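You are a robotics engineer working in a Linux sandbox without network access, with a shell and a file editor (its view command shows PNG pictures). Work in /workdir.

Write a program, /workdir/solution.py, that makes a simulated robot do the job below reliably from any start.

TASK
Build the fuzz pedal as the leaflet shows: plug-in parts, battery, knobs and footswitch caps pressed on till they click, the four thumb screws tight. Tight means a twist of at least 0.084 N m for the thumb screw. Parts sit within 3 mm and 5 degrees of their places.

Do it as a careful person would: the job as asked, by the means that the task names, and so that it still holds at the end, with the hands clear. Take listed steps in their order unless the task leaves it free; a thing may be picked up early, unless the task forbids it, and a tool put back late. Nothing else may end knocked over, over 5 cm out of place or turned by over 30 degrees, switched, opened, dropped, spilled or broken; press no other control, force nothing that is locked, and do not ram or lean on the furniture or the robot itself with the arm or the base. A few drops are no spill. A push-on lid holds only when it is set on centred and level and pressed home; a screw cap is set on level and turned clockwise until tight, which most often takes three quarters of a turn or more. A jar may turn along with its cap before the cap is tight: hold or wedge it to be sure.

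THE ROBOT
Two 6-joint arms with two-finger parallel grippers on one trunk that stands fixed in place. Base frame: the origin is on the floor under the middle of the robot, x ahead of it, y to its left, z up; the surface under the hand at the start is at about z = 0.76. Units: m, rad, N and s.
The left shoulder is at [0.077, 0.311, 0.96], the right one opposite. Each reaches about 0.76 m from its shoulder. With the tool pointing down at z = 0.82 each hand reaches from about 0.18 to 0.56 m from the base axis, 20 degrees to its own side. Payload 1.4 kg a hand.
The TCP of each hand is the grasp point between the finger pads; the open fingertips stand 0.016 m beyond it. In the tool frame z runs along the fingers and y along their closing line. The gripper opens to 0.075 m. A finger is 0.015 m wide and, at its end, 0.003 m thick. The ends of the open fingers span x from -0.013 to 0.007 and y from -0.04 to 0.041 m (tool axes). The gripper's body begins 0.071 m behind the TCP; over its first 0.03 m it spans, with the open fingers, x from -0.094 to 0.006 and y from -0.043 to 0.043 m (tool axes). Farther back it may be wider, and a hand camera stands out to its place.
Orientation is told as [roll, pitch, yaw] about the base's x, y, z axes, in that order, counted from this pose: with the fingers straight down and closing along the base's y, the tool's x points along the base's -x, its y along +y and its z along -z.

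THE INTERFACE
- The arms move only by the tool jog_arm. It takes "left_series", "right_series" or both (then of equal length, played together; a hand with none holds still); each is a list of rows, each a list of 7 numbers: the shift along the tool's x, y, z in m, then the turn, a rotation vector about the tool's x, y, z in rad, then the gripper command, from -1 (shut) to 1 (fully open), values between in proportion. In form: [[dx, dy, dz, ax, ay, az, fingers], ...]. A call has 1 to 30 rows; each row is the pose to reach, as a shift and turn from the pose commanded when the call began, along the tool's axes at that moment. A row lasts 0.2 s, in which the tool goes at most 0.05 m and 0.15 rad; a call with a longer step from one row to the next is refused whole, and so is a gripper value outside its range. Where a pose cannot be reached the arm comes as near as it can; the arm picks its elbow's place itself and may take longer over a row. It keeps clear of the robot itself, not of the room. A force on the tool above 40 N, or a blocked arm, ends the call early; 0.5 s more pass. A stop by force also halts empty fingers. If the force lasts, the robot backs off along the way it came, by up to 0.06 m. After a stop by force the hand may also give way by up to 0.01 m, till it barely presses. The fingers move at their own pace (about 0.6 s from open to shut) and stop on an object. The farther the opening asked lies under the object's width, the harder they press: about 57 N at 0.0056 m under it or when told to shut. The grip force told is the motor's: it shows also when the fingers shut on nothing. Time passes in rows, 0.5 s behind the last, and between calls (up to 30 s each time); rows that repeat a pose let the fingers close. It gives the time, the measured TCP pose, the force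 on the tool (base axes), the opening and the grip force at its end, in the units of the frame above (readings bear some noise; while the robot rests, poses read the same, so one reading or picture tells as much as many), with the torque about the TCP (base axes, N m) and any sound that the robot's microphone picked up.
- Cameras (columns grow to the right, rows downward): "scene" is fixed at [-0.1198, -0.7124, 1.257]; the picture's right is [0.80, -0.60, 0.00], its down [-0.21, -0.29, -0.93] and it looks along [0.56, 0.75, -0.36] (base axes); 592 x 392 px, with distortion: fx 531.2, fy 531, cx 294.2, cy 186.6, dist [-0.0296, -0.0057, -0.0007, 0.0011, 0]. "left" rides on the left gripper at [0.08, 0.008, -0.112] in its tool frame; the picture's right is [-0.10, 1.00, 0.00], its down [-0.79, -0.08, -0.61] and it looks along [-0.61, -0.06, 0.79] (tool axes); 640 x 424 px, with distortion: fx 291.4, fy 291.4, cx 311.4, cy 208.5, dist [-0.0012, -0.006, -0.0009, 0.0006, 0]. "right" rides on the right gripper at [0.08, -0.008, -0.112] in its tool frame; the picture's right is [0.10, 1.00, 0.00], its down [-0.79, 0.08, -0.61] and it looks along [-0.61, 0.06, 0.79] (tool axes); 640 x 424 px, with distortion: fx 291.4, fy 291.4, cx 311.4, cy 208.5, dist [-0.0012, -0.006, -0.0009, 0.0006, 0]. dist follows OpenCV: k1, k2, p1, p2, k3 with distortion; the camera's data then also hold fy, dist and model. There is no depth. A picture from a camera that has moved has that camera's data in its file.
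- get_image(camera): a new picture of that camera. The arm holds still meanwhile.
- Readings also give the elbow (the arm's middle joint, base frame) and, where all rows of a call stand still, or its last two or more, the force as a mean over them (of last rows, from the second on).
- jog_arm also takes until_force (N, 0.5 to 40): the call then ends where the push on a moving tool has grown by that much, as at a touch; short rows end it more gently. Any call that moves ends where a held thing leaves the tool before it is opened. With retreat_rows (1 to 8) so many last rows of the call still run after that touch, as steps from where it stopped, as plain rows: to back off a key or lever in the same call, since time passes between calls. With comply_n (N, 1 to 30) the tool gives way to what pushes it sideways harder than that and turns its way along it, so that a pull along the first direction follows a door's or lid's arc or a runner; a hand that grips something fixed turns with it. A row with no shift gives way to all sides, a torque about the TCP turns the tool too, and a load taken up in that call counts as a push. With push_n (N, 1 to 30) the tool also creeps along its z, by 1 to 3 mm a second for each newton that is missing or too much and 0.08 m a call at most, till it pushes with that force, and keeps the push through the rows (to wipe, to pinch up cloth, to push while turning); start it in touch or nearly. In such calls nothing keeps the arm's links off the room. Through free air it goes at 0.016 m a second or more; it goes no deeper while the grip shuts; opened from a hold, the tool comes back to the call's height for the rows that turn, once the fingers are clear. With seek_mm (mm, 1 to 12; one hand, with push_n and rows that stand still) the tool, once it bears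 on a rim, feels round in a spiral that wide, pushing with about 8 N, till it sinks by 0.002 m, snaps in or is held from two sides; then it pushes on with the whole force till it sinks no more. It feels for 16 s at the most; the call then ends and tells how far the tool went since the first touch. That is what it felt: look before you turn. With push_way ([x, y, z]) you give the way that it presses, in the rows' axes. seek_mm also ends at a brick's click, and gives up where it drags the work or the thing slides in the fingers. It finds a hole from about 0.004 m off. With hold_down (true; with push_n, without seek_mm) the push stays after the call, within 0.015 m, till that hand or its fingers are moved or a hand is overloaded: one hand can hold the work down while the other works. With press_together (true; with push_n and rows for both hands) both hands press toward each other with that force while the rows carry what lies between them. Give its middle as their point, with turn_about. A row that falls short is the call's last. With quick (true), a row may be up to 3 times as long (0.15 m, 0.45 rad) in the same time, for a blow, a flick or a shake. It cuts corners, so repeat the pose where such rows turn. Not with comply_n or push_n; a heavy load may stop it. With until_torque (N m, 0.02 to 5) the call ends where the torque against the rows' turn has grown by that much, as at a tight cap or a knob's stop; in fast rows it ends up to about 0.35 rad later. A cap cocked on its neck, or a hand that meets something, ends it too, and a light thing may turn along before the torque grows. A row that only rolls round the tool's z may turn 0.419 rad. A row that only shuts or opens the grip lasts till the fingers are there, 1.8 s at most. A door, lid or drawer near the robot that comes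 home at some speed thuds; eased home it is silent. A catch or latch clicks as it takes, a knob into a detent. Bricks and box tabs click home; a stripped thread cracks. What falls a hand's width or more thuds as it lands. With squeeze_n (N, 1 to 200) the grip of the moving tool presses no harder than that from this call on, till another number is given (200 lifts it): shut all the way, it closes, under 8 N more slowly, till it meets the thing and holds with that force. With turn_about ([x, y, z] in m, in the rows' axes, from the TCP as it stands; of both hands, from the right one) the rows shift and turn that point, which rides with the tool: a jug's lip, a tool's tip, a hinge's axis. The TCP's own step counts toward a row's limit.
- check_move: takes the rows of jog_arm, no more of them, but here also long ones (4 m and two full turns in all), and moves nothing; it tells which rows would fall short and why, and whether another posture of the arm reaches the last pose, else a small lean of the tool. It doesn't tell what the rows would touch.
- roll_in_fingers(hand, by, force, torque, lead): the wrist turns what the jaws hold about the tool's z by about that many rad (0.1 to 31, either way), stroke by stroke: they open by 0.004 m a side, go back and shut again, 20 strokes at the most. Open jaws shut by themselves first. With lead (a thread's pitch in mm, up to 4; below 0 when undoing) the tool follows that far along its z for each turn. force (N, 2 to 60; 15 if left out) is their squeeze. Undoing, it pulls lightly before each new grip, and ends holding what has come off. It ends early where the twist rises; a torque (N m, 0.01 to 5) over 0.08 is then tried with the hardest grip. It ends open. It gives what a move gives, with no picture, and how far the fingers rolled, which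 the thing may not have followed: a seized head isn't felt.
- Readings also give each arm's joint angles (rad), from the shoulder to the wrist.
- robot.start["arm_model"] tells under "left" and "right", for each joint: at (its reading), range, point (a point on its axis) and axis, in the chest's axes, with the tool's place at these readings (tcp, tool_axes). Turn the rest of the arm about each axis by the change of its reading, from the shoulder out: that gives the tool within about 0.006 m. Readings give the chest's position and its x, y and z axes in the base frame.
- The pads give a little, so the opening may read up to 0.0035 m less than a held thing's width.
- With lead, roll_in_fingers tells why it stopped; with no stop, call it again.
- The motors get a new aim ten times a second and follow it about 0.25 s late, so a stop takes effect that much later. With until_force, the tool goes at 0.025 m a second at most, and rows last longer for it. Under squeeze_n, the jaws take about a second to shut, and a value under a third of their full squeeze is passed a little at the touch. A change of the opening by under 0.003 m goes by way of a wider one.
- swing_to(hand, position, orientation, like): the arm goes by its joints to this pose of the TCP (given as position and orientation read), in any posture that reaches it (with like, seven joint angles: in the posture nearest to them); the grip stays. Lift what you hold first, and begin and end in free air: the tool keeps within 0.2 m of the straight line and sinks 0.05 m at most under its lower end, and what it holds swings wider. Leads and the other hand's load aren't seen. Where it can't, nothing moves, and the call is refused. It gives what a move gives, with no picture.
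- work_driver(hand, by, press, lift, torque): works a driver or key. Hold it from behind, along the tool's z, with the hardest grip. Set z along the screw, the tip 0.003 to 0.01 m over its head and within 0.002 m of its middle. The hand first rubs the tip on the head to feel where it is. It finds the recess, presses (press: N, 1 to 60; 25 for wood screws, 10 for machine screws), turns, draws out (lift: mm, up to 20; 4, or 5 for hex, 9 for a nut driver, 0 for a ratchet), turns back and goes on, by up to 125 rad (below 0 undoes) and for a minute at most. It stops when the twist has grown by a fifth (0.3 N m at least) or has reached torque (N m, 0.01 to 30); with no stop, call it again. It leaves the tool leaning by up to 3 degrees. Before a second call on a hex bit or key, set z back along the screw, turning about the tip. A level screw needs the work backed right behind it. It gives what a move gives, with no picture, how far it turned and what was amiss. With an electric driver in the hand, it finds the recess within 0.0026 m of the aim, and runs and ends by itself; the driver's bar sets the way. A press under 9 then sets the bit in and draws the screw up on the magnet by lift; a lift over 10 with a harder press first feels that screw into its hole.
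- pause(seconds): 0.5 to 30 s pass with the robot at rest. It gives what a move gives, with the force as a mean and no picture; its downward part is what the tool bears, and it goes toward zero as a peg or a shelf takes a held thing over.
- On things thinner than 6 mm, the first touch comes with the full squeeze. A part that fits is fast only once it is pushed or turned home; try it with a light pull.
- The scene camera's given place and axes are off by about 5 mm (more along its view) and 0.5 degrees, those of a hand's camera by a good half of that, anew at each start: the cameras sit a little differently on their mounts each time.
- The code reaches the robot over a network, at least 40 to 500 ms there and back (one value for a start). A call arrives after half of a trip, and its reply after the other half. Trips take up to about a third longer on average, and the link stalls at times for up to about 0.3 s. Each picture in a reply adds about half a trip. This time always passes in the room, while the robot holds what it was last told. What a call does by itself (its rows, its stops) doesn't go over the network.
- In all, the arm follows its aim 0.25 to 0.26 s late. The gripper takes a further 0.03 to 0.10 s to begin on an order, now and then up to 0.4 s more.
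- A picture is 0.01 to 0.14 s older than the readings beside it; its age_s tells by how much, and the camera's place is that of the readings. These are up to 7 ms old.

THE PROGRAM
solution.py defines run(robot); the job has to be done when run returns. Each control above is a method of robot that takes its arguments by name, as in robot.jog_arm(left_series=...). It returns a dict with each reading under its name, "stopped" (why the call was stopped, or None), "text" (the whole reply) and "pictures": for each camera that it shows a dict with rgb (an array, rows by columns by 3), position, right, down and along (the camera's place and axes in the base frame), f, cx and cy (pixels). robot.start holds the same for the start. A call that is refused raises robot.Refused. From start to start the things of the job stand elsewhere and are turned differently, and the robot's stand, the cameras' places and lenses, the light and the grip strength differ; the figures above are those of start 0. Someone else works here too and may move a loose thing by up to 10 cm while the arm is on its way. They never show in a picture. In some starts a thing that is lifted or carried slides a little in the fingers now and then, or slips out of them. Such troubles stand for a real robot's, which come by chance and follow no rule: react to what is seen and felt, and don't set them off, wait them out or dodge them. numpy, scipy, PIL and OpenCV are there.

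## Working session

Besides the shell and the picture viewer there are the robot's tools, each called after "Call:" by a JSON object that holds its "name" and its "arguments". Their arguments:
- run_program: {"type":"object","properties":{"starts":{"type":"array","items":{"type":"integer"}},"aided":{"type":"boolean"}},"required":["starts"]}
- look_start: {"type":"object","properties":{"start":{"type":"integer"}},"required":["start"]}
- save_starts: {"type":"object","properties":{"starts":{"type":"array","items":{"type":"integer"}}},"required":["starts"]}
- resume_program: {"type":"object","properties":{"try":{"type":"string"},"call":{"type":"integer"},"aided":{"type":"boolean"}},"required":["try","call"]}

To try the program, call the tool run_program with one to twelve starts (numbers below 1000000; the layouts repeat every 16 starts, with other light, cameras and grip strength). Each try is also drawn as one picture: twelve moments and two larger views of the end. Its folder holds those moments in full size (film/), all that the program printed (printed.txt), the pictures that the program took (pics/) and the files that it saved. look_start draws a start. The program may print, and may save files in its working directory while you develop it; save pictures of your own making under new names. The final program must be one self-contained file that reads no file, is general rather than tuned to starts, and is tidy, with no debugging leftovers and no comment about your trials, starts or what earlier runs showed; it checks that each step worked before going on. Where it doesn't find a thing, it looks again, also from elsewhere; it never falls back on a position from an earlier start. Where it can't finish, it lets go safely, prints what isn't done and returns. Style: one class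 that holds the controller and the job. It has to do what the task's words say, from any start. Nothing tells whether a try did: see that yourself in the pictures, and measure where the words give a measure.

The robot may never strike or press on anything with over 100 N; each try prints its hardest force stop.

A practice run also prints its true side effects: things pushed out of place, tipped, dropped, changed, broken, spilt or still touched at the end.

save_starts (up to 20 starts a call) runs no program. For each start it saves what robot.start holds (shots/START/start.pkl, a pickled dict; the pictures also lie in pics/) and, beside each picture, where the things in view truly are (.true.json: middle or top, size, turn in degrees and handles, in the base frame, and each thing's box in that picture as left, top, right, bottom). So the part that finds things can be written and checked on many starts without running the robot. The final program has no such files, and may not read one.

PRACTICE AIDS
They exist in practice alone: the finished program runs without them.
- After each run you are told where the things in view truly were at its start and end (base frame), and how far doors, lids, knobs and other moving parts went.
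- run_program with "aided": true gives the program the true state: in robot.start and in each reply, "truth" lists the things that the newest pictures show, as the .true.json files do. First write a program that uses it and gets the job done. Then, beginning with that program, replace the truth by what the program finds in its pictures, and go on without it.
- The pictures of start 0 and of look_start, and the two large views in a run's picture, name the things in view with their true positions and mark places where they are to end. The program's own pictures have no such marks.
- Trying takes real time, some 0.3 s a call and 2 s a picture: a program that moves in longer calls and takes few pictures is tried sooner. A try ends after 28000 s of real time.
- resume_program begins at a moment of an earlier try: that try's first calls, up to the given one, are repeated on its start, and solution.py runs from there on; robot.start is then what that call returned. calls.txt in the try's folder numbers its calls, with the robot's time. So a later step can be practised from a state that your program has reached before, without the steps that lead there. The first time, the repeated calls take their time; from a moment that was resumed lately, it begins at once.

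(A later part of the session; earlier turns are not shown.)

View /workdir/v/r5.png

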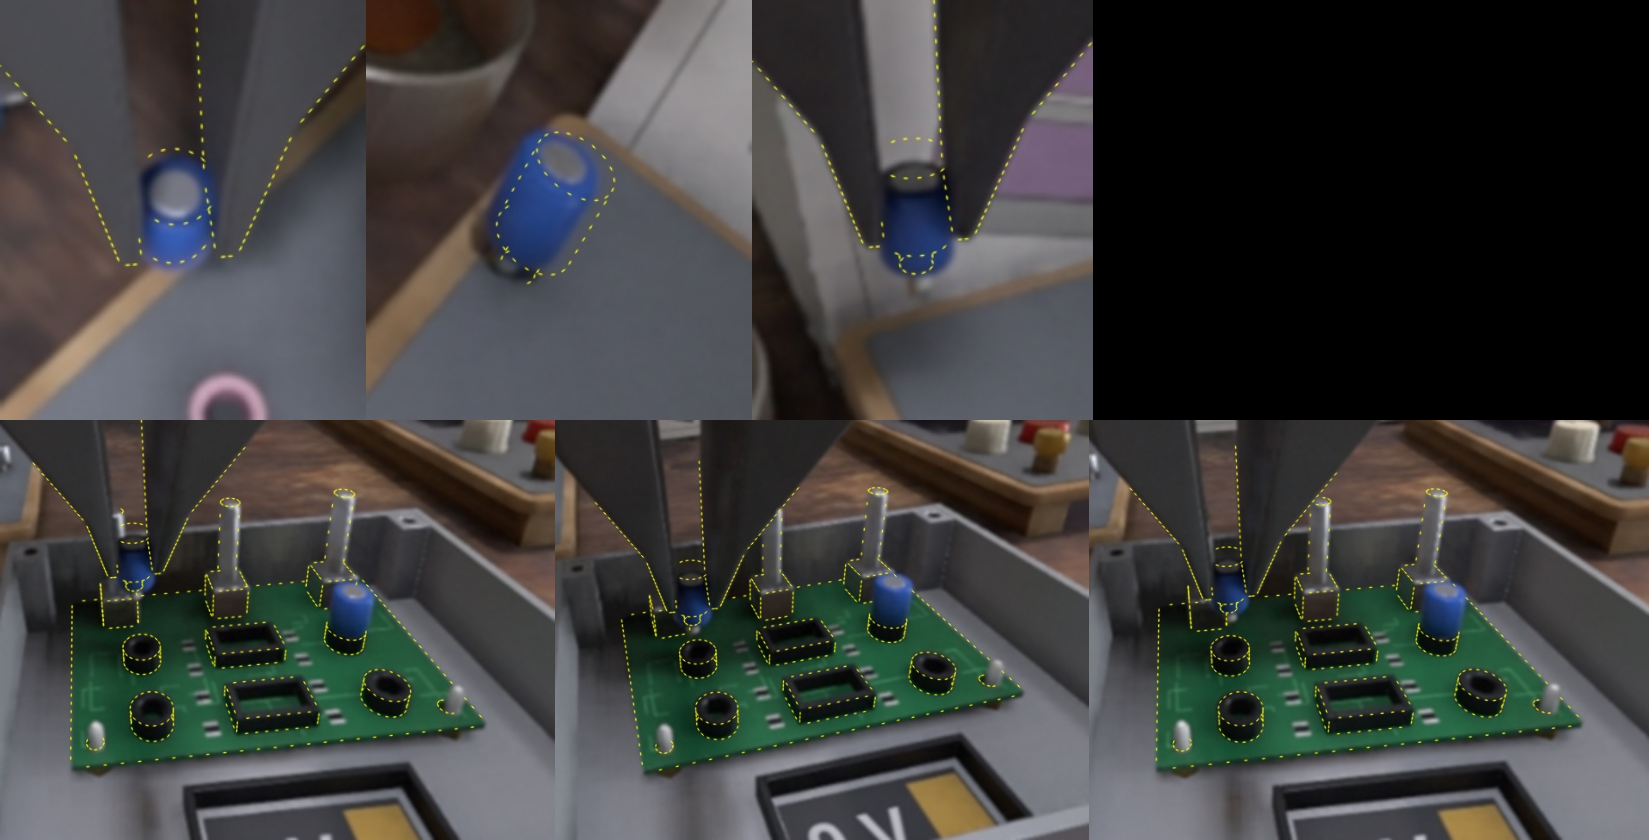

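```bash
cd /workdir; python3 - <<'E'
s=open('dev/pr.py').read()
s=s.replace("try: b.build()\nexcept Done: pass","""steps=b.steps()
for st in steps[:3]: b.insist(*st[1:])
h=b.left
for seat in b.inner[1:6]:
    t=min([p for p in h.parts if p.name==seat.name and not p.fitted],key=lambda p:p.pose[0,3]); t.fitted=True
    b.put(t,seat.base,seat.base.pose@seat.places[0],doubt(0.3,0.3,0.5,1))
F.k=[i for i,f in enumerate(files) if '/379_' in f][0]
try: b.insist(*steps[8][1:])
except Done: pass""")
open('dev/pr2.py','w').write(s)
E
cd dev; (timeout 200 python3 pr2.py 99 420 > ../v/pr99b.txt 2>&1) &
cd /workdir; python3 - <<'E'
import glob,re,numpy as np,collections
D=collections.defaultdict(list);F=collections.defaultdict(list)
for f in sorted(glob.glob('runs/02[5-9]*/log.txt')):
    last=None;prev=None;name=None
    for l in open(f):
        if '===== install' in l: name=l.split()[4]
        m=re.search(r'(down|push 1) \[(\S+) (\S+) (\S+?)\]',l)
        if m: last=(m.group(1),float(m.group(2)),float(m.group(3)),float(m.group(4)))
        if m and m.group(1)=='push 1': prev=last
        if ' aim ' in l and prev: F[name].append((round(np.hypot(*prev[1:3]),1),prev[3])); prev=None
        if 'ENTERED' in l and last: D[name].append(np.hypot(*last[1:3])); prev=None
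for k,v in D.items(): print(k,len(v),np.round(np.sort(v)[-6:],1),'| failed pecks',[(float(a),b) for a,b in F[k]][:24])
E
wait; grep -vE ' push | down | lined ' v/pr99b.txt | cut -c1-170 | tail -22
```

```text
board 36 [1.5 1.6 1.6 1.8 2.  2.6] | failed pecks [(0.7, 8.2), (3.3, 9.1), (1.4, 8.8), (1.9, 9.0), (1.1, 8.7), (2.3, 8.4), (0.6, 8.8), (0.8, 8.7), (0.4, 7.1), (0.3, 8.4), (2.8, 8.8), (1.6, 9.1), (2.5, 9.3), (1.9, 9.7), (1.3, 8.8), (2.1, 9.1), (2.2, 9.2), (0.5, 9.2), (2.7, 9.6), (2.3, 9.6), (0.2, 8.1), (1.1, 8.7)]
capacitor 72 [2.1 2.1 2.3 2.4 2.5 2.7] | failed pecks [(0.1, 3.1), (0.5, 3.6), (0.8, 3.2), (0.6, 3.5), (2.5, 3.1), (3.7, 4.9)]
chip 35 [1.5 1.8 1.9 1.9 2.1 2.4] | failed pecks [(1.2, 3.4), (1.2, 3.5), (3.4, 4.4), (1.8, 2.8), (1.0, 3.6), (0.5, 2.8), (1.2, 3.1), (1.3, 3.4), (1.7, 3.6), (2.4, 4.2), (2.5, 4.6), (2.2, 4.7)]
relay 35 [0.9 1.  1.1 1.3 1.9 1.9] | failed pecks [(1.5, 4.3), (1.1, 3.4), (356.3, 798.3), (3.3, 2.1)]
transistor 67 [1.8 2.1 2.2 2.3 2.5 2.8] | failed pecks [(2.3, 0.9), (2.9, 0.7), (2.2, -2.5), (4.5, 2.2), (1.0, 3.4), (0.5, 1.6), (0.8, 0.3)]
battery 34 [1.2 1.3 1.3 1.3 1.6 2.2] | failed pecks [(0.8, 6.8), (1.7, 7.1), (0.7, 7.3), (1.1, 6.8), (0.7, 7.0), (1.7, 6.8), (1.5, 7.0), (2.9, 6.9), (1.1, 6.9), (2.0, 6.9), (5.6, 7.2), (2.0, 3.4), (3.0, 3.3), (2.3, 2.8), (359.9, 804.7), (1.4, 6.3), (1.8, 6.6), (358.5, 804.8), (362.4, 803.7), (2.3, -2.8)]
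panel 36 [0.8 0.9 1.2 1.4 1.7 2.1] | failed pecks [(1.4, 4.5), (1.2, 5.3), (0.9, 5.6), (0.4, 5.4), (1.2, 4.7), (1.2, 5.9), (2.4, 6.3), (1.2, 4.9), (2.1, 6.1), (3.6, 6.6), (1.7, 6.5), (2.8, 6.4), (2.9, 5.1), (1.8, 4.5)]
screw 118 [2.  2.  2.3 2.5 2.6 2.7] | failed pecks [(1.2, 4.3), (1.1, 1.8), (1.9, 3.6), (1.1, 1.9), (0.2, 2.3), (0.3, 2.2), (1.2, 5.1), (0.7, 1.8), (0.5, 2.1), (0.9, 1.9), (0.6, 3.1), (0.9, 1.5), (2.6, 4.2), (0.3, 4.5), (0.3, 4.4), (1.8, 4.5), (1.5, 4.4), (1.0, 4.0), (1.4, 4.3), (1.0, 2.1), (0.5, 1.4), (0.8, 3.6), (0.6, 3.6), (0.4, 3.5)]
knob 81 [2.4 2.4 2.5 2.5 2.8 3.9] | failed pecks [(2.0, 11.8), (3.0, 11.8), (1.6, 11.6)]
cap 54 [1.5 1.6 1.6 1.7 2.1 2.6] | failed pecks [(2.9, 7.2), (1.9, 6.5)]
  80   mount [4.2 -0.8 -5.7]
  83  aim True enclosure s0.60 n299 u4.1 board s0.60 n459 u0.9 [-2.8 0.0 17.4][0.8 0.2 0.1]
  88  aim True enclosure s0.59 n293 u8.9 board s0.60 n459 u0.7 [1.1 0.4 12.0][0.2 -0.1 -0.2]
  88 ENTERED board
  97 JUMP [33.0 6.0 -12.3]
 113 JUMP [22.6 17.9 -21.5]
 113 sits True [0.3 -0.1 -0.8][0.2 -0.5 0.1] board s0.08 n474 u4.9 ; board s0.63 n468 u0.1
 113 ===== install left transistor cpu 22
 379 JUMP [-10.2 29.1 3.0]
 385 JUMP [15.9 -30.7 10.8]
 385 cand transistor 1 s0.22 c0.22 [538.3 173.5 782.6] t3 [0, 0, -6]
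 385 NOT THERE
 391 cand transistor 10 s0.22 c0.43 [492.2 141.3 787.2] t88 [10, 10, 10]
 391 props transistor 10 v0.69 [483.5 138.4] t88 | 3 v0.42 [555.5 180.4] t0
 393 JUMP [-22.9 -14.1 -22.2]
 395 JUMP [7.2 -12.0 15.7]
 398 cand transistor 19 s0.40 c0.64 [493.9 141.5 786.6] t88 [19, 19, 19]
Setback: no grip takes the transistor where it is to go.
 398 RECOVER None 75.0
 407 JUMP [-12.6 -0.6 12.6]
 407 sits True [0.5 0.2 -0.2][-0.2 0.1 -0.9] board s0.54 n322 u8.2 ; board s0.51 n367 u6.0
 414 cand transistor 13 s0.28 c0.50 [494.0 141.7 786.7] t90 [12, 12, 12]
```

```bash
cd /workdir; cat > dev/u10.py <<'E'
from u8 import *
b=load('../v/pr99_pl398.pkl'); h=b.left; t,(goals,)=b.planned
print(ps(t.pose), np.round(t.pose[:3,2],2))
for o in b.others(t): print(o.name,ps(o.pose))
grips,maps=grips_for(t.name),b.height_maps(t); starts=shifted(t.pose,UP*0.5*MM)@grips.spins
le=np.degrees(np.arctan2(grips.poses[:,0,2],-grips.poses[:,2,2]))
for room,om in ((9*MM,b.height_maps()),(6*MM,maps),(3*MM,maps)):
    tk=(b.rate_places(h,grips,True,starts,maps,room,om)+grips.firmness).max(0); ok=np.isfinite(tk)
    print(room,ok.sum(),np.unique((le[ok]/15).round()*15),np.unique(grips.widths[ok]),grips.firmness[ok].max() if ok.any() else '')
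E
cd dev; time python3 u10.py
```

```text
[493.88 141.56 786.86] yaw -155.0 tilt 89.8 [-0.92 -0.4   0.  ]
enclosure [360.02  21.34 758.76] yaw 0.1 tilt 0.6
board [378.99  21.32 770.7 ] yaw 0.1 tilt 0.4
parts tray [566.88 182.8  781.81] yaw 0.0 tilt 0.2
battery [539.   222.56 781.59] yaw 3.8 tilt 1.0
relay [379.69  21.32 770.7 ] yaw 0.1 tilt 0.4
capacitor [379.74  -9.68 770.83] yaw 0.1 tilt 0.4
capacitor [379.63  52.32 770.58] yaw 0.1 tilt 0.4
chip [356.69  21.28 770.58] yaw 0.1 tilt 0.4
transistor [356.74  -9.72 770.7 ] yaw 0.1 tilt 0.4
0.009000000000000001 129 [-105.  -90.  -75.  -60.  -45.] [0.01] 0.8081592587932636
0.006 131 [-105.  -90.  -75.  -60.  -45.] [0.01] 0.8081592587932636
0.003 130 [-105.  -90.  -75.  -60.  -45.] [0.01] 0.8000868475258631
real	0m0.693s
user	0m0.601s
sys	0m0.092s
```

```bash
cd /workdir; cat >> dev/u10.py <<'E'
tk=(b.rate_places(h,grips,True,starts,maps,9*MM,b.height_maps())+grips.firmness).max(0)
places=(np.array(goals)[:,None]@grips.spins).reshape(-1,4,4)
up=grips.poses[:,2,2]<-np.cos(42*DEG)
lv=b.rate_places(h,grips,up,places,maps,5*MM).max(0); ok=np.isfinite(lv); print('leaving',ok.sum(),np.unique(le[ok].round()))
print('taking',np.unique(le[np.isfinite(tk)].round()))
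upright=list(about_z(np.arange(0,360,20)*DEG)); lying=[e for e in resting_turns(t.name) if abs(e[2,2])<0.5]
turns=upright[:1]+lying
for near in RESTS:
    pl=b.rests(h,t,near,turns); hs=b.rate_places(h,grips,grips.firmness>-0.7,pl,maps,9*MM)
    print(near,len(pl),pl[0][:3,3].round(3) if pl else '',[(round(tilt_of(p)/DEG),int(le[np.isfinite(r)].min()),int(le[np.isfinite(r)].max()),int(np.isfinite(r+tk).sum())) for p,r in zip(pl,hs) if np.isfinite(r).any()])
E
cd dev; time python3 u10.py | tail -7
```

```text
0.006 131 [-105.  -90.  -75.  -60.  -45.] [0.01] 0.8081592587932636
0.003 130 [-105.  -90.  -75.  -60.  -45.] [0.01] 0.8000868475258631
leaving 502 [-32. -30. -28. -25. -22. -20. -18. -15. -12. -10.  -7.  -5.  -2.   0.   2.   5.   7.  10.  12.  15.  18.  20.  22.  25.  28.  30.  32.  35.  38.  40.]
taking [-102. -100.  -98.  -95.  -92.  -90.  -88.  -85.  -82.  -80.  -78.  -75.  -72.  -70.  -68.  -65.  -63.  -60.  -58.  -55.  -53.  -50.  -48.  -45.]
(0.39, 0.2) 21 [0.38 0.2  0.76] [(0, -25, 50, 0), (90, 70, 132, 0), (90, 70, 132, 0), (90, 70, 132, 0), (90, 67, 122, 0), (90, 70, 125, 0), (90, 55, 115, 0), (90, 55, 90, 0), (90, 90, 90, 0), (90, 90, 90, 0), (90, 90, 90, 0), (90, 90, 90, 0), (90, 90, 90, 0), (90, 67, 90, 0), (90, 72, 112, 0), (90, 72, 127, 0), (90, 72, 132, 0), (90, 72, 132, 0), (90, 72, 132, 0), (90, 70, 132, 0), (90, 70, 132, 0)]
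(0.3, 0.27) 21 [0.3  0.27 0.76] [(0, -40, 12, 0), (90, 55, 105, 0), (90, 55, 109, 0), (90, 55, 132, 0), (90, 55, 132, 0), (90, 55, 132, 0), (90, 55, 122, 0), (90, 55, 102, 0), (90, 55, 90, 0), (90, 90, 90, 0), (90, 90, 90, 0), (90, 90, 90, 0), (90, 90, 90, 0), (90, 55, 90, 0), (90, 55, 97, 0), (90, 55, 119, 0), (90, 55, 132, 0), (90, 55, 132, 0), (90, 55, 132, 0), (90, 55, 132, 0), (90, 55, 105, 0)]
(0.5, 0.2) 21 [0.51 0.2  0.78] [(0, -2, 59, 0), (90, 87, 117, 0), (90, 90, 117, 0), (90, 77, 100, 0), (90, 72, 72, 0), (90, 90, 90, 0), (90, 90, 90, 0), (90, 115, 117, 0), (90, 72, 117, 0), (90, 89, 117, 0), (90, 87, 95, 0), (90, 107, 117, 0)]
real	0m4.510s
user	0m4.314s
sys	0m0.196s
```

```bash
cd /workdir; sed -i 's/^turns=upright\[:1\]+lying/turns=[e@about_z(np.pi) for e in lying]/' dev/u10.py; cat >> dev/u10.py <<'E'
pl,sc=b.detours(h,t,maps,lv); print(np.isfinite(sc).sum(),np.isfinite(sc+tk).sum())
E
cd dev; time python3 u10.py | tail -4
```

```text
(0.39, 0.2) 20 [0.37 0.2  0.76] [(90, -112, -105, 0), (90, -107, -70, 89), (90, -107, -52, 104), (90, -107, -47, 110), (90, -107, -47, 110), (90, -107, -47, 110), (90, -109, -47, 110), (90, -109, -47, 110), (90, -109, -47, 110), (90, -109, -47, 110), (90, -112, -47, 110), (90, -112, -57, 99), (90, -112, -55, 101), (90, -125, -67, 89), (90, -125, -100, 0)]
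(0.3, 0.27) 20 [0.29 0.27 0.76] [(90, -125, -112, 0), (90, -125, -82, 63), (90, -125, -62, 93), (90, -125, -47, 110), (90, -125, -47, 110), (90, -125, -47, 110), (90, -125, -47, 110), (90, -125, -80, 70), (90, -125, -77, 71), (90, -125, -75, 80), (90, -125, -47, 110), (90, -125, -47, 110), (90, -125, -47, 110), (90, -125, -57, 98), (90, -125, -77, 76), (90, -125, -105, 0)]
(0.5, 0.2) 20 [0.5  0.2  0.79] [(90, -87, -62, 0), (90, -92, -62, 2), (90, -92, -62, 5), (90, -92, -62, 0), (90, -65, -62, 2), (90, -95, -62, 5)]
65484 0
real	0m12.234s
user	0m11.869s
sys	0m0.364s
```

```bash
cd /workdir; cat > dev/e14.py <<'E'
def sub(f,a,b):
    p='/workdir/src/'+f+'.py'; s=open(p).read(); assert s.count(a)==1,(f,a,s.count(a)); open(p,'w').write(s.replace(a,b))
sub('g_handle','''        for regrip in range(3 + inverted):
            onward = (holds + leaving).max(1, keepdims=True)
''','''        stances = np.reshape(places, (-1, 4, 4))[:, :3, 2 * spun:]
        alike = np.abs(stances[:, None] - stances).max((2, 3)) < MM
        for regrip in range(3 + inverted):
            onward = np.where(alike, (holds + leaving).max(1), -np.inf).max(1, keepdims=True, initial=-np.inf)
''')
sub('g_handle','''        grips, inverted = grips_for(thing.name), thing.pose[2, 2] < -0.5
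''','''        grips, inverted, spun = grips_for(thing.name), thing.pose[2, 2] < -0.5, HANDLES[thing.name][0][2] == "round"
''')
sub('g_handle','for each in lying if len(grips.spins) > 1]','for each in lying if spun]')
sub('g_handle','''        A thing that stands on its head may also''','''        A round thing can be gripped anew in the same ways however it is spun about its axis.
        A thing that stands on its head may also''')
s=open('/workdir/src/g_handle.py').read()
a=s.index('        for room, open_maps in ((9 * MM'); e=s.index('        place, index = np.unravel_index')
sub('g_handle',s[a:e],'''        ends = (np.array(goals)[:, None] @ grips.spins).reshape(-1, 4, 4)
        upright = grips.poses[:, 2, 2] < -np.cos(MOST_LEAN.get(thing.name, 42) * DEG)
        leaving = self.rate_places(hand, grips, upright, ends, maps, 5 * MM)
        for room, open_maps in ((9 * MM, self.height_maps()), (6 * MM, maps), (3 * MM, maps)):
            taking = self.rate_places(hand, grips, True, starts, maps, room, open_maps) + grips.firmness
            places, scores = ends, leaving + (taking if pointed else taking.max(0))
            direct = np.isfinite(scores).any()
            if not direct and np.isfinite(taking).any():
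                places, scores = self.detours(hand, thing, maps, leaving.max(0))
                scores += taking.max(0)
            if np.isfinite(scores).any():
                break
        else:
            raise Setback(f"no grip takes the {thing.name} from where it lies to where it is to go")
''')
a=s.index('    def pass_rim('); e=s.index('    def press(self')
sub('g_handle',s[a:e],'''    def pass_rim(self, hand, seat, rim):
        """Lowers the held part and presses it in; where it meets the rim at that height or skids off it, it tries again close by.

        Each try starts against the way that the part strayed in the one before.
        """
        def depth():
            return rim - self.miss(seat, thing)[2]

        def centred():
            return np.linalg.norm(self.miss(seat, thing)[:2]) < MOST_STRAY

        thing, lead = hand.held, np.zeros(2)
        for peck in PECKS:
            self.aim(hand)
            stuck = centred() and depth() > MM
            if not stuck:
                self.line_up(hand, seat, rim + 1.8 * MM, peck + lead)
            self.glide(hand, self.hold_over(hand, seat, rim - 4 * MM, peck + lead * (not stuck)), pace=0.001, learning=0)
            if depth() < BITE:
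                self.press(hand, thing.pose[:3, 3], seat.nudges)
            if not self.clicked and centred() and (stuck or depth() > BITE):
                if not seat.forces:
                    return
                self.glide(hand, shifted(hand.pose, -UP * (rim - depth() + 2 * MM)), pace=0.002, learning=0)
                self.press(hand, thing.pose[:3, 3], seat.forces)
            if self.clicked or stuck and centred():
                return
            stray = self.miss(seat, thing)[:2] - peck - lead
            lead = -unit(stray) * np.clip(0.7 * np.linalg.norm(stray) - 0.4 * MM, 0, 2.5 * MM)
            self.glide(hand, shifted(hand.pose, UP * (4 * MM + max(depth(), 0) * (not centred()))), pace=0.002, learning=0)
        raise Setback(f"the {thing.name} does not go in")

''')
sub('c_const','BITE, TIPPING = 2.6 * MM, 22.5 * DEG\n','''# A part has gone in when it is that far below a rim, and no farther than that from the middle of its seat.
BITE, MOST_STRAY = 2.6 * MM, 3.5 * MM
TIPPING = 22.5 * DEG
''')
E
python3 dev/e14.py; cat > dev/x15.py <<'E'
from x14 import *
import tr
NAMES={'board':'circuit','panel':'face panel','cap':'footswitch'}
def tru(b,t):
    return truth(b,NAMES.get(t.name,t.name),apply(t.pose,t.shape.middle)) if t is not None and t.pose is not None else ''
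def T(b,r,n,h,*a,**k):
    if S.detail and h.held is not None: say(b,'      T',tru(b,h.held))
for m in ('line_up','push'): wrapm(m,T)
wrapm('glide',lambda b,r,n,h,*a,**k: T(b,r,n,h) if k.get('learning')==0 else 0)
wrapm('enter',None,lambda b,h,seat:say(b,'      base',tru(b,seat.base)))
wrapm('install',lambda b,r,n,h,seat:say(b,'      all',' ; '.join(t.name+tru(b,t) for t in [h.plate,*h.parts] if t.fitted)))
T0=time.time()
def limit(b,*a,**k):
    if N(b)>300 or time.time()-T0>22*60: raise Done
wrapm('jog',None,limit)
def run(robot):
    b=PedalBuilder(Logged(robot)); steps=b.steps()
    key=round(robot.start['left_position'][2],4)
    left=[round(pickle.load(open(f'/workdir/shots/{s}/start.pkl','rb'))['left_position'][2],4) for s in (97,99,101,91,94,85,50)]
    if min(abs(key-k) for k in left)>0.00015: steps=steps[10:17]
    try:
        for s in steps:
            if not b.insist(*s[1:]): break
    except Done: pass
    finally:
        print(*OUT,sep=', '); LOG[0].flush()
        print(*[l.strip() for l in open('log.txt') if re.search('Setback|crack|thud',l)][:10],sep=' | ')
E
head -12 dev/vis.py; python3 dev/build.py; cd dev; (python3 smoke.py left x14 2>&1 | tail -1; python3 smoke.py right x14 2>&1 | tail -1) & cd /workdir/dev; cat > u11.py <<'E'
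from u8 import *
b=load('../v/pr99_pl398.pkl'); t,(goals,)=b.planned; print(chain(b,b.left,t,goals))
E
python3 u11.py; wait
```

```text
import sys,pickle,time
sys.path.insert(0,'/workdir/dev')
import build
if 'prog' not in sys.modules: build.load()
from prog import *
import prog
np.set_printoptions(linewidth=200,suppress=True,precision=2)
def overlay(b,v,things=None,scale=2,box=None,gam=0.8,extra=(),pad=12):
    things=b.others() if things is None else things
    ms=[seen_marks(v,t.shape,t.pose,b.blockers(v,t,t.pose[:3,3])) for t in things if t.pose is not None]
    ms+=[seen_marks(v,s,p,[]) for s,p in extra]
    if isinstance(box,str):
['rest [304. 276.] t90 l0/0 w10 10s', 'rest [505. 205.] t0 l35/55 w10 10s', 'SEAT [357.  52.] t0 l0/0 w10 3s']
['capa 62', 'capa 48', 'chip 20', 'rela 20', 'tran 21', 'tran 21', 'batt 20', 'park 1', 'park 0']
['<lamb 0', 'fetch 11', 'pane 24', 'scre 25', 'scre 24', 'scre 24', 'scre 23', 'tight 44', 'tight 45', 'tight 45', 'tight 45', 'knob 19', 'knob 19', 'knob 19', 'cap 21', 'cap 21', 'park 0', 'park 1']
```

Call:
{"name": "save_starts", "arguments": {"starts": [91,94,85,50]}}

```text
shots/91: start.pkl, pics/000_scene.true.json, pics/000_right.true.json, pics/000_left.true.json
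shots/94: start.pkl, pics/000_scene.true.json, pics/000_right.true.json, pics/000_left.true.json
shots/85: start.pkl, pics/000_scene.true.json, pics/000_right.true.json, pics/000_left.true.json
shots/50: start.pkl, pics/000_scene.true.json, pics/000_right.true.json, pics/000_left.true.json
```

```bash
cd /workdir; python3 - <<'E'
import pickle,glob
print(sorted((round(pickle.load(open(f,'rb'))['left_position'][2],4),f.split('/')[1]) for f in glob.glob('shots/*/start.pkl')))
E
cp solution.py solution_031tidy.py; printf 'import sys; sys.path.insert(0,"/workdir/dev")\nfrom x15 import run\n' > solution.py; python3 -c "import solution"
```

```text
[(0.9803, '97'), (0.9804, '12'), (0.9804, '9'), (0.9805, '8'), (0.9807, '1'), (0.9808, '4'), (0.9811, '0'), (0.9811, '14'), (0.9812, '3'), (0.9812, '99'), (0.9814, '6'), (0.9817, '2'), (0.9819, '11'), (0.9819, '50'), (0.9822, '91'), (0.9825, '10'), (0.9827, '13'), (0.9829, '7'), (1.0078, '101'), (1.0085, '15'), (1.0102, '85'), (1.0178, '94'), (1.0255, '5')]
```

```bash
cd /workdir; python3 - <<'E'
s=open('dev/x15.py').read()
a=s.index("    key=round"); e=s.index("    try:\n        for s in steps")
s=s[:a]+"""    key=lambda r:np.r_[r['pictures']['scene']['position'],r['pictures']['left']['cx']]
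    if not any(np.allclose(key(robot.start),key(pickle.load(open(f'/workdir/shots/{s}/start.pkl','rb'))),atol=1e-3) for s in (97,99,101,91,94,50)): steps=steps[10:17]
"""+s[e:]
open('dev/x15.py','w').write(s)
import pickle
for k in (97,99,101,91,94,50,1,2): r=pickle.load(open(f'shots/{k}/start.pkl','rb')); print(k,r['pictures']['scene']['position'],r['pictures']['left']['cx'])
E
python3 -c "import solution"
```

```text
97 [-0.1297 -0.6986  1.2291] 311.4
99 [ 0.2173 -0.8922  1.09  ] 311.4
101 [ 0.1891 -0.4847  1.7226] 311.4
91 [0.1908 0.2298 1.8312] 311.4
94 [ 0.1695 -0.8974  1.1016] 311.4
50 [0.2507 0.0179 1.825 ] 311.4
1 [0.2321 0.5197 1.7172] 311.4
2 [-0.0667 -0.7691  1.146 ] 311.4
```

Call:
{"name": "run_program", "arguments": {"starts": [97,101,99,91,94,50,93,102,86], "aided": true}}

```text
start 97: the program ran to its end; ended at 621 s after 303 calls; force stops 0; side effects: none; picture: runs/033_start97/film.png
truly, at the start (base frame, m): circuit board middle [0.618, 0.178, 0.817], turned -90.0 degrees; pedal face panel middle [0.606, -0.218, 0.805], turned -90.0 degrees; transistor middle [0.52, 0.167, 0.793], turned 82.0 degrees; capacitor middle [0.581, 0.097, 0.795], turned -20.0 degrees; capacitor middle [0.468, 0.217, 0.795], turned 33.0 degrees; amplifier chip middle [0.489, 0.178, 0.792], turned -90.0 degrees; relay middle [0.627, 0.099, 0.794], turned 63.0 degrees; pedal battery middle [0.538, 0.218, 0.795], turned -86.0 degrees; thumb screw middle [0.475, -0.133, 0.795], turned -81.0 degrees; thumb screw middle [0.465, -0.177, 0.795], turned -8.0 degrees; thumb screw middle [0.477, -0.242, 0.796], turned 180.0 degrees; thumb screw middle [0.477, -0.29, 0.796], turned 180.0 degrees; pedal knob middle [0.516, -0.146, 0.794], turned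 -90.0 degrees; pedal knob middle [0.516, -0.218, 0.794], turned -40.0 degrees; pedal knob middle [0.516, -0.29, 0.794], turned 10.0 degrees; footswitch cap middle [0.516, -0.182, 0.791], turned -90.0 degrees
truly, at the end (base frame, m): circuit board middle [0.373, 0.019, 0.792], turned -90.0 degrees; pedal face panel middle [0.606, -0.218, 0.805], turned -90.0 degrees; transistor middle [0.35, -0.012, 0.781], turned 166.0 degrees; transistor middle [0.35, 0.05, 0.782], turned -112.0 degrees; capacitor middle [0.373, 0.05, 0.784], turned 14.0 degrees; capacitor middle [0.373, -0.012, 0.784], turned -172.0 degrees; amplifier chip middle [0.35, 0.02, 0.78], turned -90.0 degrees; relay middle [0.373, 0.019, 0.784], turned 90.0 degrees; pedal battery middle [0.513, 0.234, 0.795], turned -81.0 degrees; thumb screw middle [0.475, -0.133, 0.795], turned -81.0 degrees; thumb screw middle [0.465, -0.177, 0.795], turned -8.0 degrees; thumb screw middle [0.477, -0.242, 0.796], turned 180.0 degrees; thumb screw middle [0.477, -0.29, 0.796], turned 180.0 degrees; pedal knob middle [0.516, -0.146, 0.794], turned -90.0 degrees; pedal knob middle [0.516, -0.218, 0.794], turned -40.0 degrees; pedal knob middle [0.516, -0.29, 0.794], turned 10.0 degrees
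surve 16, fetch 28, boar 37, capa 32, capa 47, chip 40, rela 31, tran 33, tran 33

start 101: the program ran to its end; ended at 588 s after 301 calls; force stops 0; side effects: none; picture: runs/033_start101/film.png
truly, at the start (base frame, m): circuit board middle [0.618, 0.178, 0.817], turned -90.0 degrees; pedal face panel middle [0.593, -0.21, 0.805], turned -89.0 degrees; transistor middle [0.521, 0.102, 0.793], turned -74.0 degrees; capacitor middle [0.493, 0.264, 0.795], turned 156.0 degrees; capacitor middle [0.629, 0.265, 0.795], turned 141.0 degrees; amplifier chip middle [0.488, 0.114, 0.798], turned -99.0 degrees; relay middle [0.561, 0.131, 0.794], turned 30.0 degrees; pedal battery middle [0.538, 0.218, 0.795], turned -86.0 degrees; thumb screw middle [0.463, -0.14, 0.796], turned -179.0 degrees; thumb screw middle [0.464, -0.188, 0.796], turned -179.0 degrees; thumb screw middle [0.464, -0.236, 0.796], turned -179.0 degrees; thumb screw middle [0.465, -0.284, 0.796], turned -179.0 degrees; pedal knob middle [0.502, -0.139, 0.794], turned -89.0 degrees; pedal knob middle [0.503, -0.211, 0.794], turned -39.0 degrees; pedal knob middle [0.504, -0.283, 0.794], turned 11.0 degrees; footswitch cap middle [0.502, -0.175, 0.791], turned -89.0 degrees
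truly, at the end (base frame, m): circuit board middle [0.387, 0.017, 0.792], turned -90.0 degrees; pedal face panel middle [0.593, -0.21, 0.805], turned -89.0 degrees; transistor middle [0.364, -0.014, 0.781], turned 159.0 degrees; capacitor middle [0.388, -0.014, 0.783], turned -21.0 degrees; capacitor middle [0.387, 0.048, 0.783], turned 132.0 degrees; amplifier chip middle [0.364, 0.017, 0.78], turned -89.0 degrees; relay middle [0.387, 0.017, 0.783], turned 91.0 degrees; pedal battery middle [0.538, 0.218, 0.795], turned -86.0 degrees; thumb screw middle [0.463, -0.14, 0.796], turned -179.0 degrees; thumb screw middle [0.464, -0.188, 0.796], turned -179.0 degrees; thumb screw middle [0.464, -0.236, 0.796], turned -179.0 degrees; thumb screw middle [0.465, -0.284, 0.796], turned -179.0 degrees; pedal knob middle [0.502, -0.139, 0.794], turned -89.0 degrees; pedal knob middle [0.503, -0.211, 0.794], turned -39.0 degrees; pedal knob middle [0.504, -0.283, 0.794], turned 11.0 degrees; footswitch cap middle [0.502, -0.175, 0.791], turned -89.0 degrees
surve 16, fetch 34, boar 65, capa 37, capa 39, chip 37, rela 35, tran 38
Setback: the board has slipped out of the fingers.

start 99: the program ran to its end; ended at 651 s after 301 calls; force stops 0; side effects: none; picture: runs/033_start99/film.png
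truly, at the start (base frame, m): circuit board middle [0.618, 0.178, 0.817], turned -90.0 degrees; pedal face panel middle [0.606, -0.218, 0.805], turned -90.0 degrees; transistor middle [0.473, 0.18, 0.793], turned -140.0 degrees; transistor middle [0.538, 0.167, 0.793], turned 104.0 degrees; capacitor middle [0.564, 0.151, 0.795], turned 32.0 degrees; capacitor middle [0.463, 0.101, 0.791], turned -77.0 degrees; amplifier chip middle [0.625, 0.261, 0.791], turned -164.0 degrees; relay middle [0.592, 0.1, 0.794], turned -109.0 degrees; pedal battery middle [0.538, 0.218, 0.795], turned -86.0 degrees; thumb screw middle [0.477, -0.146, 0.796], turned -180.0 degrees; thumb screw middle [0.477, -0.194, 0.796], turned -180.0 degrees; thumb screw middle [0.463, -0.221, 0.795], turned 92.0 degrees; thumb screw middle [0.477, -0.29, 0.796], turned -180.0 degrees; pedal knob middle [0.516, -0.146, 0.794], turned -90.0 degrees; pedal knob middle [0.516, -0.218, 0.794], turned -40.0 degrees; pedal knob middle [0.516, -0.29, 0.794], turned 10.0 degrees
truly, at the end (base frame, m): circuit board middle [0.377, 0.017, 0.792], turned -89.0 degrees; pedal face panel middle [0.606, -0.218, 0.805], turned -90.0 degrees; transistor middle [0.473, 0.18, 0.793], turned -140.0 degrees; transistor middle [0.538, 0.167, 0.793], turned 104.0 degrees; capacitor middle [0.378, 0.048, 0.783], turned 174.0 degrees; capacitor middle [0.378, -0.014, 0.783], turned 178.0 degrees; amplifier chip middle [0.354, 0.017, 0.78], turned 91.0 degrees; relay middle [0.377, 0.017, 0.782], turned -89.0 degrees; pedal battery middle [0.538, 0.218, 0.795], turned -86.0 degrees; thumb screw middle [0.477, -0.146, 0.796], turned -180.0 degrees; thumb screw middle [0.477, -0.194, 0.796], turned -180.0 degrees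; thumb screw middle [0.463, -0.221, 0.795], turned 92.0 degrees; thumb screw middle [0.477, -0.29, 0.796], turned -180.0 degrees; pedal knob middle [0.516, -0.146, 0.794], turned -90.0 degrees; pedal knob middle [0.516, -0.218, 0.794], turned -40.0 degrees; pedal knob middle [0.516, -0.29, 0.794], turned 10.0 degrees
surve 16, fetch 29, boar 39, capa 84, capa 36, chip 42, rela 41

start 91: the program ran to its end; ended at 617 s after 301 calls; force stops 0; side effects: fuzz q2 is still touched; picture: runs/033_start91/film.png
truly, at the start (base frame, m): circuit board middle [0.619, 0.147, 0.817], turned 88.0 degrees; pedal face panel middle [0.596, -0.208, 0.805], turned -90.0 degrees; transistor middle [0.615, 0.236, 0.793], turned -164.0 degrees; transistor middle [0.489, 0.144, 0.794], turned -90.0 degrees; capacitor middle [0.559, 0.091, 0.795], turned -122.0 degrees; capacitor middle [0.521, 0.119, 0.795], turned 103.0 degrees; amplifier chip middle [0.655, 0.234, 0.791], turned 102.0 degrees; relay middle [0.548, 0.163, 0.794], turned 95.0 degrees; pedal battery middle [0.536, 0.228, 0.795], turned -162.0 degrees; thumb screw middle [0.466, -0.137, 0.796], turned -180.0 degrees; thumb screw middle [0.467, -0.185, 0.796], turned -180.0 degrees; thumb screw middle [0.467, -0.233, 0.796], turned -180.0 degrees; thumb screw middle [0.467, -0.281, 0.796], turned -180.0 degrees; pedal knob middle [0.505, -0.136, 0.794], turned -90.0 degrees; pedal knob middle [0.506, -0.208, 0.794], turned -40.0 degrees; pedal knob middle [0.506, -0.28, 0.794], turned 10.0 degrees
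truly, at the end (base frame, m): circuit board middle [0.387, 0.022, 0.792], turned -89.0 degrees; pedal face panel middle [0.596, -0.208, 0.805], turned -90.0 degrees; transistor middle [0.615, 0.236, 0.793], turned -164.0 degrees; transistor middle [0.49, 0.143, 0.794], turned -91.0 degrees; capacitor middle [0.387, 0.053, 0.783], turned -52.0 degrees; capacitor middle [0.388, -0.009, 0.783], turned 76.0 degrees; amplifier chip middle [0.364, 0.022, 0.78], turned 91.0 degrees; relay middle [0.387, 0.022, 0.783], turned 91.0 degrees; pedal battery middle [0.536, 0.228, 0.795], turned -162.0 degrees; thumb screw middle [0.466, -0.137, 0.796], turned -180.0 degrees; thumb screw middle [0.467, -0.185, 0.796], turned -180.0 degrees; thumb screw middle [0.467, -0.233, 0.796], turned -180.0 degrees; thumb screw middle [0.467, -0.281, 0.796], turned -180.0 degrees; pedal knob middle [0.505, -0.136, 0.794], turned -90.0 degrees; pedal knob middle [0.506, -0.208, 0.794], turned -40.0 degrees; pedal knob middle [0.506, -0.28, 0.794], turned 10.0 degrees
surve 16, fetch 30, boar 54, capa 36, capa 33, chip 80, rela 33

start 94: the program ran to its end; ended at 597 s after 302 calls; force stops 0; side effects: none; picture: runs/033_start94/film.png
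truly, at the start (base frame, m): circuit board middle [0.618, 0.178, 0.817], turned -90.0 degrees; pedal face panel middle [0.606, -0.218, 0.805], turned -90.0 degrees; transistor middle [0.489, 0.144, 0.794], turned -90.0 degrees; capacitor middle [0.514, 0.108, 0.795], turned -119.0 degrees; capacitor middle [0.489, 0.174, 0.796], turned -168.0 degrees; amplifier chip middle [0.583, 0.093, 0.791], turned 177.0 degrees; relay middle [0.645, 0.265, 0.794], turned -174.0 degrees; pedal battery middle [0.538, 0.218, 0.795], turned -86.0 degrees; thumb screw middle [0.477, -0.146, 0.796], turned 180.0 degrees; thumb screw middle [0.465, -0.202, 0.795], turned -128.0 degrees; thumb screw middle [0.477, -0.242, 0.796], turned 180.0 degrees; thumb screw middle [0.477, -0.29, 0.796], turned 180.0 degrees; pedal knob middle [0.516, -0.146, 0.794], turned -90.0 degrees; pedal knob middle [0.516, -0.218, 0.794], turned -40.0 degrees; pedal knob middle [0.516, -0.29, 0.794], turned 10.0 degrees; footswitch cap middle [0.516, -0.182, 0.791], turned -90.0 degrees
truly, at the end (base frame, m): circuit board middle [0.361, 0.02, 0.792], turned -90.0 degrees; pedal face panel middle [0.606, -0.218, 0.805], turned -90.0 degrees; transistor middle [0.503, 0.249, 0.793], turned 22.0 degrees; transistor middle [0.49, 0.144, 0.794], turned -90.0 degrees; capacitor middle [0.361, 0.051, 0.783], turned -92.0 degrees; capacitor middle [0.362, -0.011, 0.783], turned 75.0 degrees; amplifier chip middle [0.338, 0.02, 0.779], turned 91.0 degrees; relay middle [0.645, 0.265, 0.794], turned -174.0 degrees; pedal battery middle [0.54, 0.217, 0.795], turned -85.0 degrees; thumb screw middle [0.477, -0.146, 0.796], turned 180.0 degrees; thumb screw middle [0.465, -0.202, 0.795], turned -128.0 degrees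; thumb screw middle [0.477, -0.242, 0.796], turned 180.0 degrees; thumb screw middle [0.477, -0.29, 0.796], turned 180.0 degrees; pedal knob middle [0.516, -0.146, 0.794], turned -90.0 degrees; pedal knob middle [0.516, -0.218, 0.794], turned -40.0 degrees; pedal knob middle [0.516, -0.29, 0.794], turned 10.0 degrees
surve 16, fetch 34, boar 33, capa 60, capa 106, chip 42

start 50: the program ran to its end; ended at 580 s after 301 calls; force stops 0; side effects: none; picture: runs/033_start50/film.png
truly, at the start (base frame, m): circuit board middle [0.618, 0.178, 0.817], turned -90.0 degrees; pedal face panel middle [0.606, -0.218, 0.805], turned -90.0 degrees; transistor middle [0.489, 0.246, 0.794], turned -90.0 degrees; transistor middle [0.489, 0.144, 0.794], turned -90.0 degrees; capacitor middle [0.555, 0.09, 0.795], turned 70.0 degrees; capacitor middle [0.609, 0.106, 0.795], turned -58.0 degrees; amplifier chip middle [0.645, 0.264, 0.791], turned -127.0 degrees; relay middle [0.538, 0.13, 0.795], turned -90.0 degrees; pedal battery middle [0.536, 0.232, 0.795], turned -40.0 degrees; thumb screw middle [0.477, -0.146, 0.796], turned -180.0 degrees; thumb screw middle [0.477, -0.194, 0.796], turned -180.0 degrees; thumb screw middle [0.477, -0.242, 0.796], turned -180.0 degrees; thumb screw middle [0.477, -0.29, 0.796], turned -180.0 degrees; pedal knob middle [0.516, -0.146, 0.794], turned -90.0 degrees; pedal knob middle [0.516, -0.218, 0.794], turned -40.0 degrees; pedal knob middle [0.516, -0.29, 0.794], turned 10.0 degrees
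truly, at the end (base frame, m): circuit board middle [0.357, 0.031, 0.792], turned -90.0 degrees; pedal face panel middle [0.606, -0.218, 0.805], turned -90.0 degrees; transistor middle [0.489, 0.246, 0.794], turned -90.0 degrees; transistor middle [0.489, 0.144, 0.794], turned -90.0 degrees; capacitor middle [0.357, 0.0, 0.783], turned 66.0 degrees; capacitor middle [0.357, 0.062, 0.783], turned -62.0 degrees; amplifier chip middle [0.334, 0.032, 0.782], turned -91.0 degrees; relay middle [0.538, 0.13, 0.795], turned -90.0 degrees; pedal battery middle [0.536, 0.232, 0.795], turned -40.0 degrees; thumb screw middle [0.477, -0.146, 0.796], turned -180.0 degrees; thumb screw middle [0.477, -0.194, 0.796], turned -180.0 degrees; thumb screw middle [0.477, -0.242, 0.796], turned -180.0 degrees; thumb screw middle [0.477, -0.29, 0.796], turned -180.0 degrees; pedal knob middle [0.516, -0.146, 0.794], turned -90.0 degrees; pedal knob middle [0.516, -0.218, 0.794], turned -40.0 degrees; pedal knob middle [0.516, -0.29, 0.794], turned 10.0 degrees
surve 16, fetch 30, boar 36, capa 39, capa 36

start 93: the program ran to its end; ended at 578 s after 301 calls; force stops 0; side effects: fuzz screw is still touched; picture: runs/033_start93/film.png
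truly, at the start (base frame, m): circuit board middle [0.618, 0.178, 0.817], turned -90.0 degrees; pedal face panel middle [0.602, -0.214, 0.805], turned -90.0 degrees; transistor middle [0.562, 0.13, 0.793], turned -99.0 degrees; transistor middle [0.624, 0.094, 0.793], turned -31.0 degrees; capacitor middle [0.635, 0.262, 0.795], turned 59.0 degrees; capacitor middle [0.655, 0.092, 0.795], turned 73.0 degrees; amplifier chip middle [0.502, 0.089, 0.791], turned -22.0 degrees; relay middle [0.56, 0.246, 0.794], turned -17.0 degrees; pedal battery middle [0.497, 0.236, 0.799], turned -36.0 degrees; thumb screw middle [0.474, -0.142, 0.796], turned 180.0 degrees; thumb screw middle [0.476, -0.178, 0.795], turned 49.0 degrees; thumb screw middle [0.46, -0.215, 0.795], turned -158.0 degrees; thumb screw middle [0.461, -0.3, 0.795], turned -162.0 degrees; pedal knob middle [0.513, -0.142, 0.794], turned -90.0 degrees; pedal knob middle [0.512, -0.214, 0.794], turned -40.0 degrees; pedal knob middle [0.464, -0.256, 0.794], turned -99.0 degrees
truly, at the end (base frame, m): circuit board middle [0.618, 0.178, 0.817], turned -90.0 degrees; pedal face panel middle [0.361, -0.087, 0.803], turned -90.0 degrees; transistor middle [0.562, 0.13, 0.793], turned -99.0 degrees; transistor middle [0.624, 0.094, 0.793], turned -31.0 degrees; capacitor middle [0.635, 0.262, 0.795], turned 59.0 degrees; capacitor middle [0.655, 0.092, 0.795], turned 73.0 degrees; amplifier chip middle [0.502, 0.089, 0.791], turned -22.0 degrees; relay middle [0.56, 0.246, 0.794], turned -17.0 degrees; pedal battery middle [0.497, 0.236, 0.799], turned -36.0 degrees; thumb screw middle [0.412, -0.152, 0.804], turned 91.0 degrees; thumb screw middle [0.306, -0.024, 0.819], turned 35.0 degrees; thumb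 screw middle [0.31, -0.151, 0.804], turned -171.0 degrees; thumb screw middle [0.412, -0.023, 0.804], turned 152.0 degrees; pedal knob middle [0.513, -0.142, 0.794], turned -90.0 degrees; pedal knob middle [0.512, -0.214, 0.794], turned -40.0 degrees; pedal knob middle [0.464, -0.256, 0.794], turned -99.0 degrees
surve 16, fetch 34, pane 42, scre 66, scre 64, scre 56

start 102: the program ran to its end; ended at 578 s after 275 calls; force stops 0; side effects: none; picture: runs/033_start102/film.png
truly, at the start (base frame, m): circuit board middle [0.618, 0.178, 0.817], turned -90.0 degrees; pedal face panel middle [0.606, -0.218, 0.805], turned -90.0 degrees; transistor middle [0.489, 0.246, 0.794], turned -90.0 degrees; transistor middle [0.545, 0.146, 0.793], turned 44.0 degrees; capacitor middle [0.497, 0.203, 0.795], turned -5.0 degrees; capacitor middle [0.602, 0.104, 0.795], turned 6.0 degrees; amplifier chip middle [0.473, 0.145, 0.791], turned 94.0 degrees; relay middle [0.536, 0.11, 0.795], turned 38.0 degrees; pedal battery middle [0.538, 0.218, 0.795], turned -86.0 degrees; thumb screw middle [0.477, -0.146, 0.796], turned -180.0 degrees; thumb screw middle [0.477, -0.194, 0.796], turned -180.0 degrees; thumb screw middle [0.474, -0.258, 0.795], turned 172.0 degrees; thumb screw middle [0.477, -0.29, 0.796], turned -180.0 degrees; pedal knob middle [0.516, -0.146, 0.794], turned -90.0 degrees; pedal knob middle [0.516, -0.218, 0.794], turned -40.0 degrees; pedal knob middle [0.516, -0.29, 0.794], turned 10.0 degrees
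truly, at the end (base frame, m): circuit board middle [0.618, 0.178, 0.817], turned -90.0 degrees; pedal face panel middle [0.361, -0.086, 0.803], turned -91.0 degrees; transistor middle [0.489, 0.246, 0.794], turned -90.0 degrees; transistor middle [0.545, 0.146, 0.793], turned 44.0 degrees; capacitor middle [0.497, 0.203, 0.795], turned -5.0 degrees; capacitor middle [0.602, 0.104, 0.795], turned 6.0 degrees; amplifier chip middle [0.473, 0.145, 0.791], turned 94.0 degrees; relay middle [0.536, 0.11, 0.795], turned 38.0 degrees; pedal battery middle [0.538, 0.218, 0.795], turned -86.0 degrees; thumb screw middle [0.312, -0.021, 0.804], turned -158.0 degrees; thumb screw middle [0.411, -0.152, 0.804], turned -138.0 degrees; thumb screw middle [0.309, -0.15, 0.804], turned 116.0 degrees; thumb screw middle [0.414, -0.023, 0.804], turned 178.0 degrees; pedal knob middle [0.516, -0.146, 0.794], turned -90.0 degrees; pedal knob middle [0.516, -0.218, 0.794], turned -40.0 degrees; pedal knob middle [0.516, -0.29, 0.794], turned 10.0 degrees
surve 17, fetch 31, pane 45, scre 55, scre 42, scre 45, scre 40

start 86: the program ran to its end; ended at 549 s after 279 calls; force stops 0; side effects: none; picture: runs/033_start86/film.png
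truly, at the start (base frame, m): circuit board middle [0.618, 0.178, 0.817], turned -90.0 degrees; pedal face panel middle [0.606, -0.218, 0.805], turned -90.0 degrees; transistor middle [0.489, 0.246, 0.794], turned -90.0 degrees; transistor middle [0.545, 0.146, 0.793], turned 44.0 degrees; capacitor middle [0.497, 0.203, 0.795], turned -5.0 degrees; capacitor middle [0.602, 0.104, 0.795], turned 6.0 degrees; amplifier chip middle [0.473, 0.145, 0.791], turned 94.0 degrees; relay middle [0.536, 0.11, 0.795], turned 38.0 degrees; pedal battery middle [0.538, 0.218, 0.795], turned -86.0 degrees; thumb screw middle [0.477, -0.146, 0.796], turned -180.0 degrees; thumb screw middle [0.477, -0.194, 0.796], turned -180.0 degrees; thumb screw middle [0.474, -0.258, 0.795], turned 172.0 degrees; thumb screw middle [0.477, -0.29, 0.796], turned -180.0 degrees; pedal knob middle [0.516, -0.146, 0.794], turned -90.0 degrees; pedal knob middle [0.516, -0.218, 0.794], turned -40.0 degrees; pedal knob middle [0.516, -0.29, 0.794], turned 10.0 degrees
truly, at the end (base frame, m): circuit board middle [0.618, 0.178, 0.817], turned -90.0 degrees; pedal face panel middle [0.362, -0.087, 0.803], turned -89.0 degrees; transistor middle [0.489, 0.246, 0.794], turned -90.0 degrees; transistor middle [0.545, 0.146, 0.793], turned 44.0 degrees; capacitor middle [0.497, 0.203, 0.795], turned -5.0 degrees; capacitor middle [0.602, 0.104, 0.795], turned 6.0 degrees; amplifier chip middle [0.473, 0.145, 0.791], turned 94.0 degrees; relay middle [0.536, 0.11, 0.795], turned 38.0 degrees; pedal battery middle [0.538, 0.218, 0.795], turned -86.0 degrees; thumb screw middle [0.31, -0.022, 0.804], turned -129.0 degrees; thumb screw middle [0.412, -0.021, 0.804], turned -94.0 degrees; thumb screw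 middle [0.311, -0.151, 0.804], turned -116.0 degrees; thumb screw middle [0.413, -0.15, 0.804], turned -102.0 degrees; pedal knob middle [0.516, -0.146, 0.794], turned -90.0 degrees; pedal knob middle [0.516, -0.218, 0.794], turned -40.0 degrees; pedal knob middle [0.516, -0.29, 0.794], turned 10.0 degrees
surve 17, fetch 35, pane 43, scre 49, scre 47, scre 43, scre 45
```

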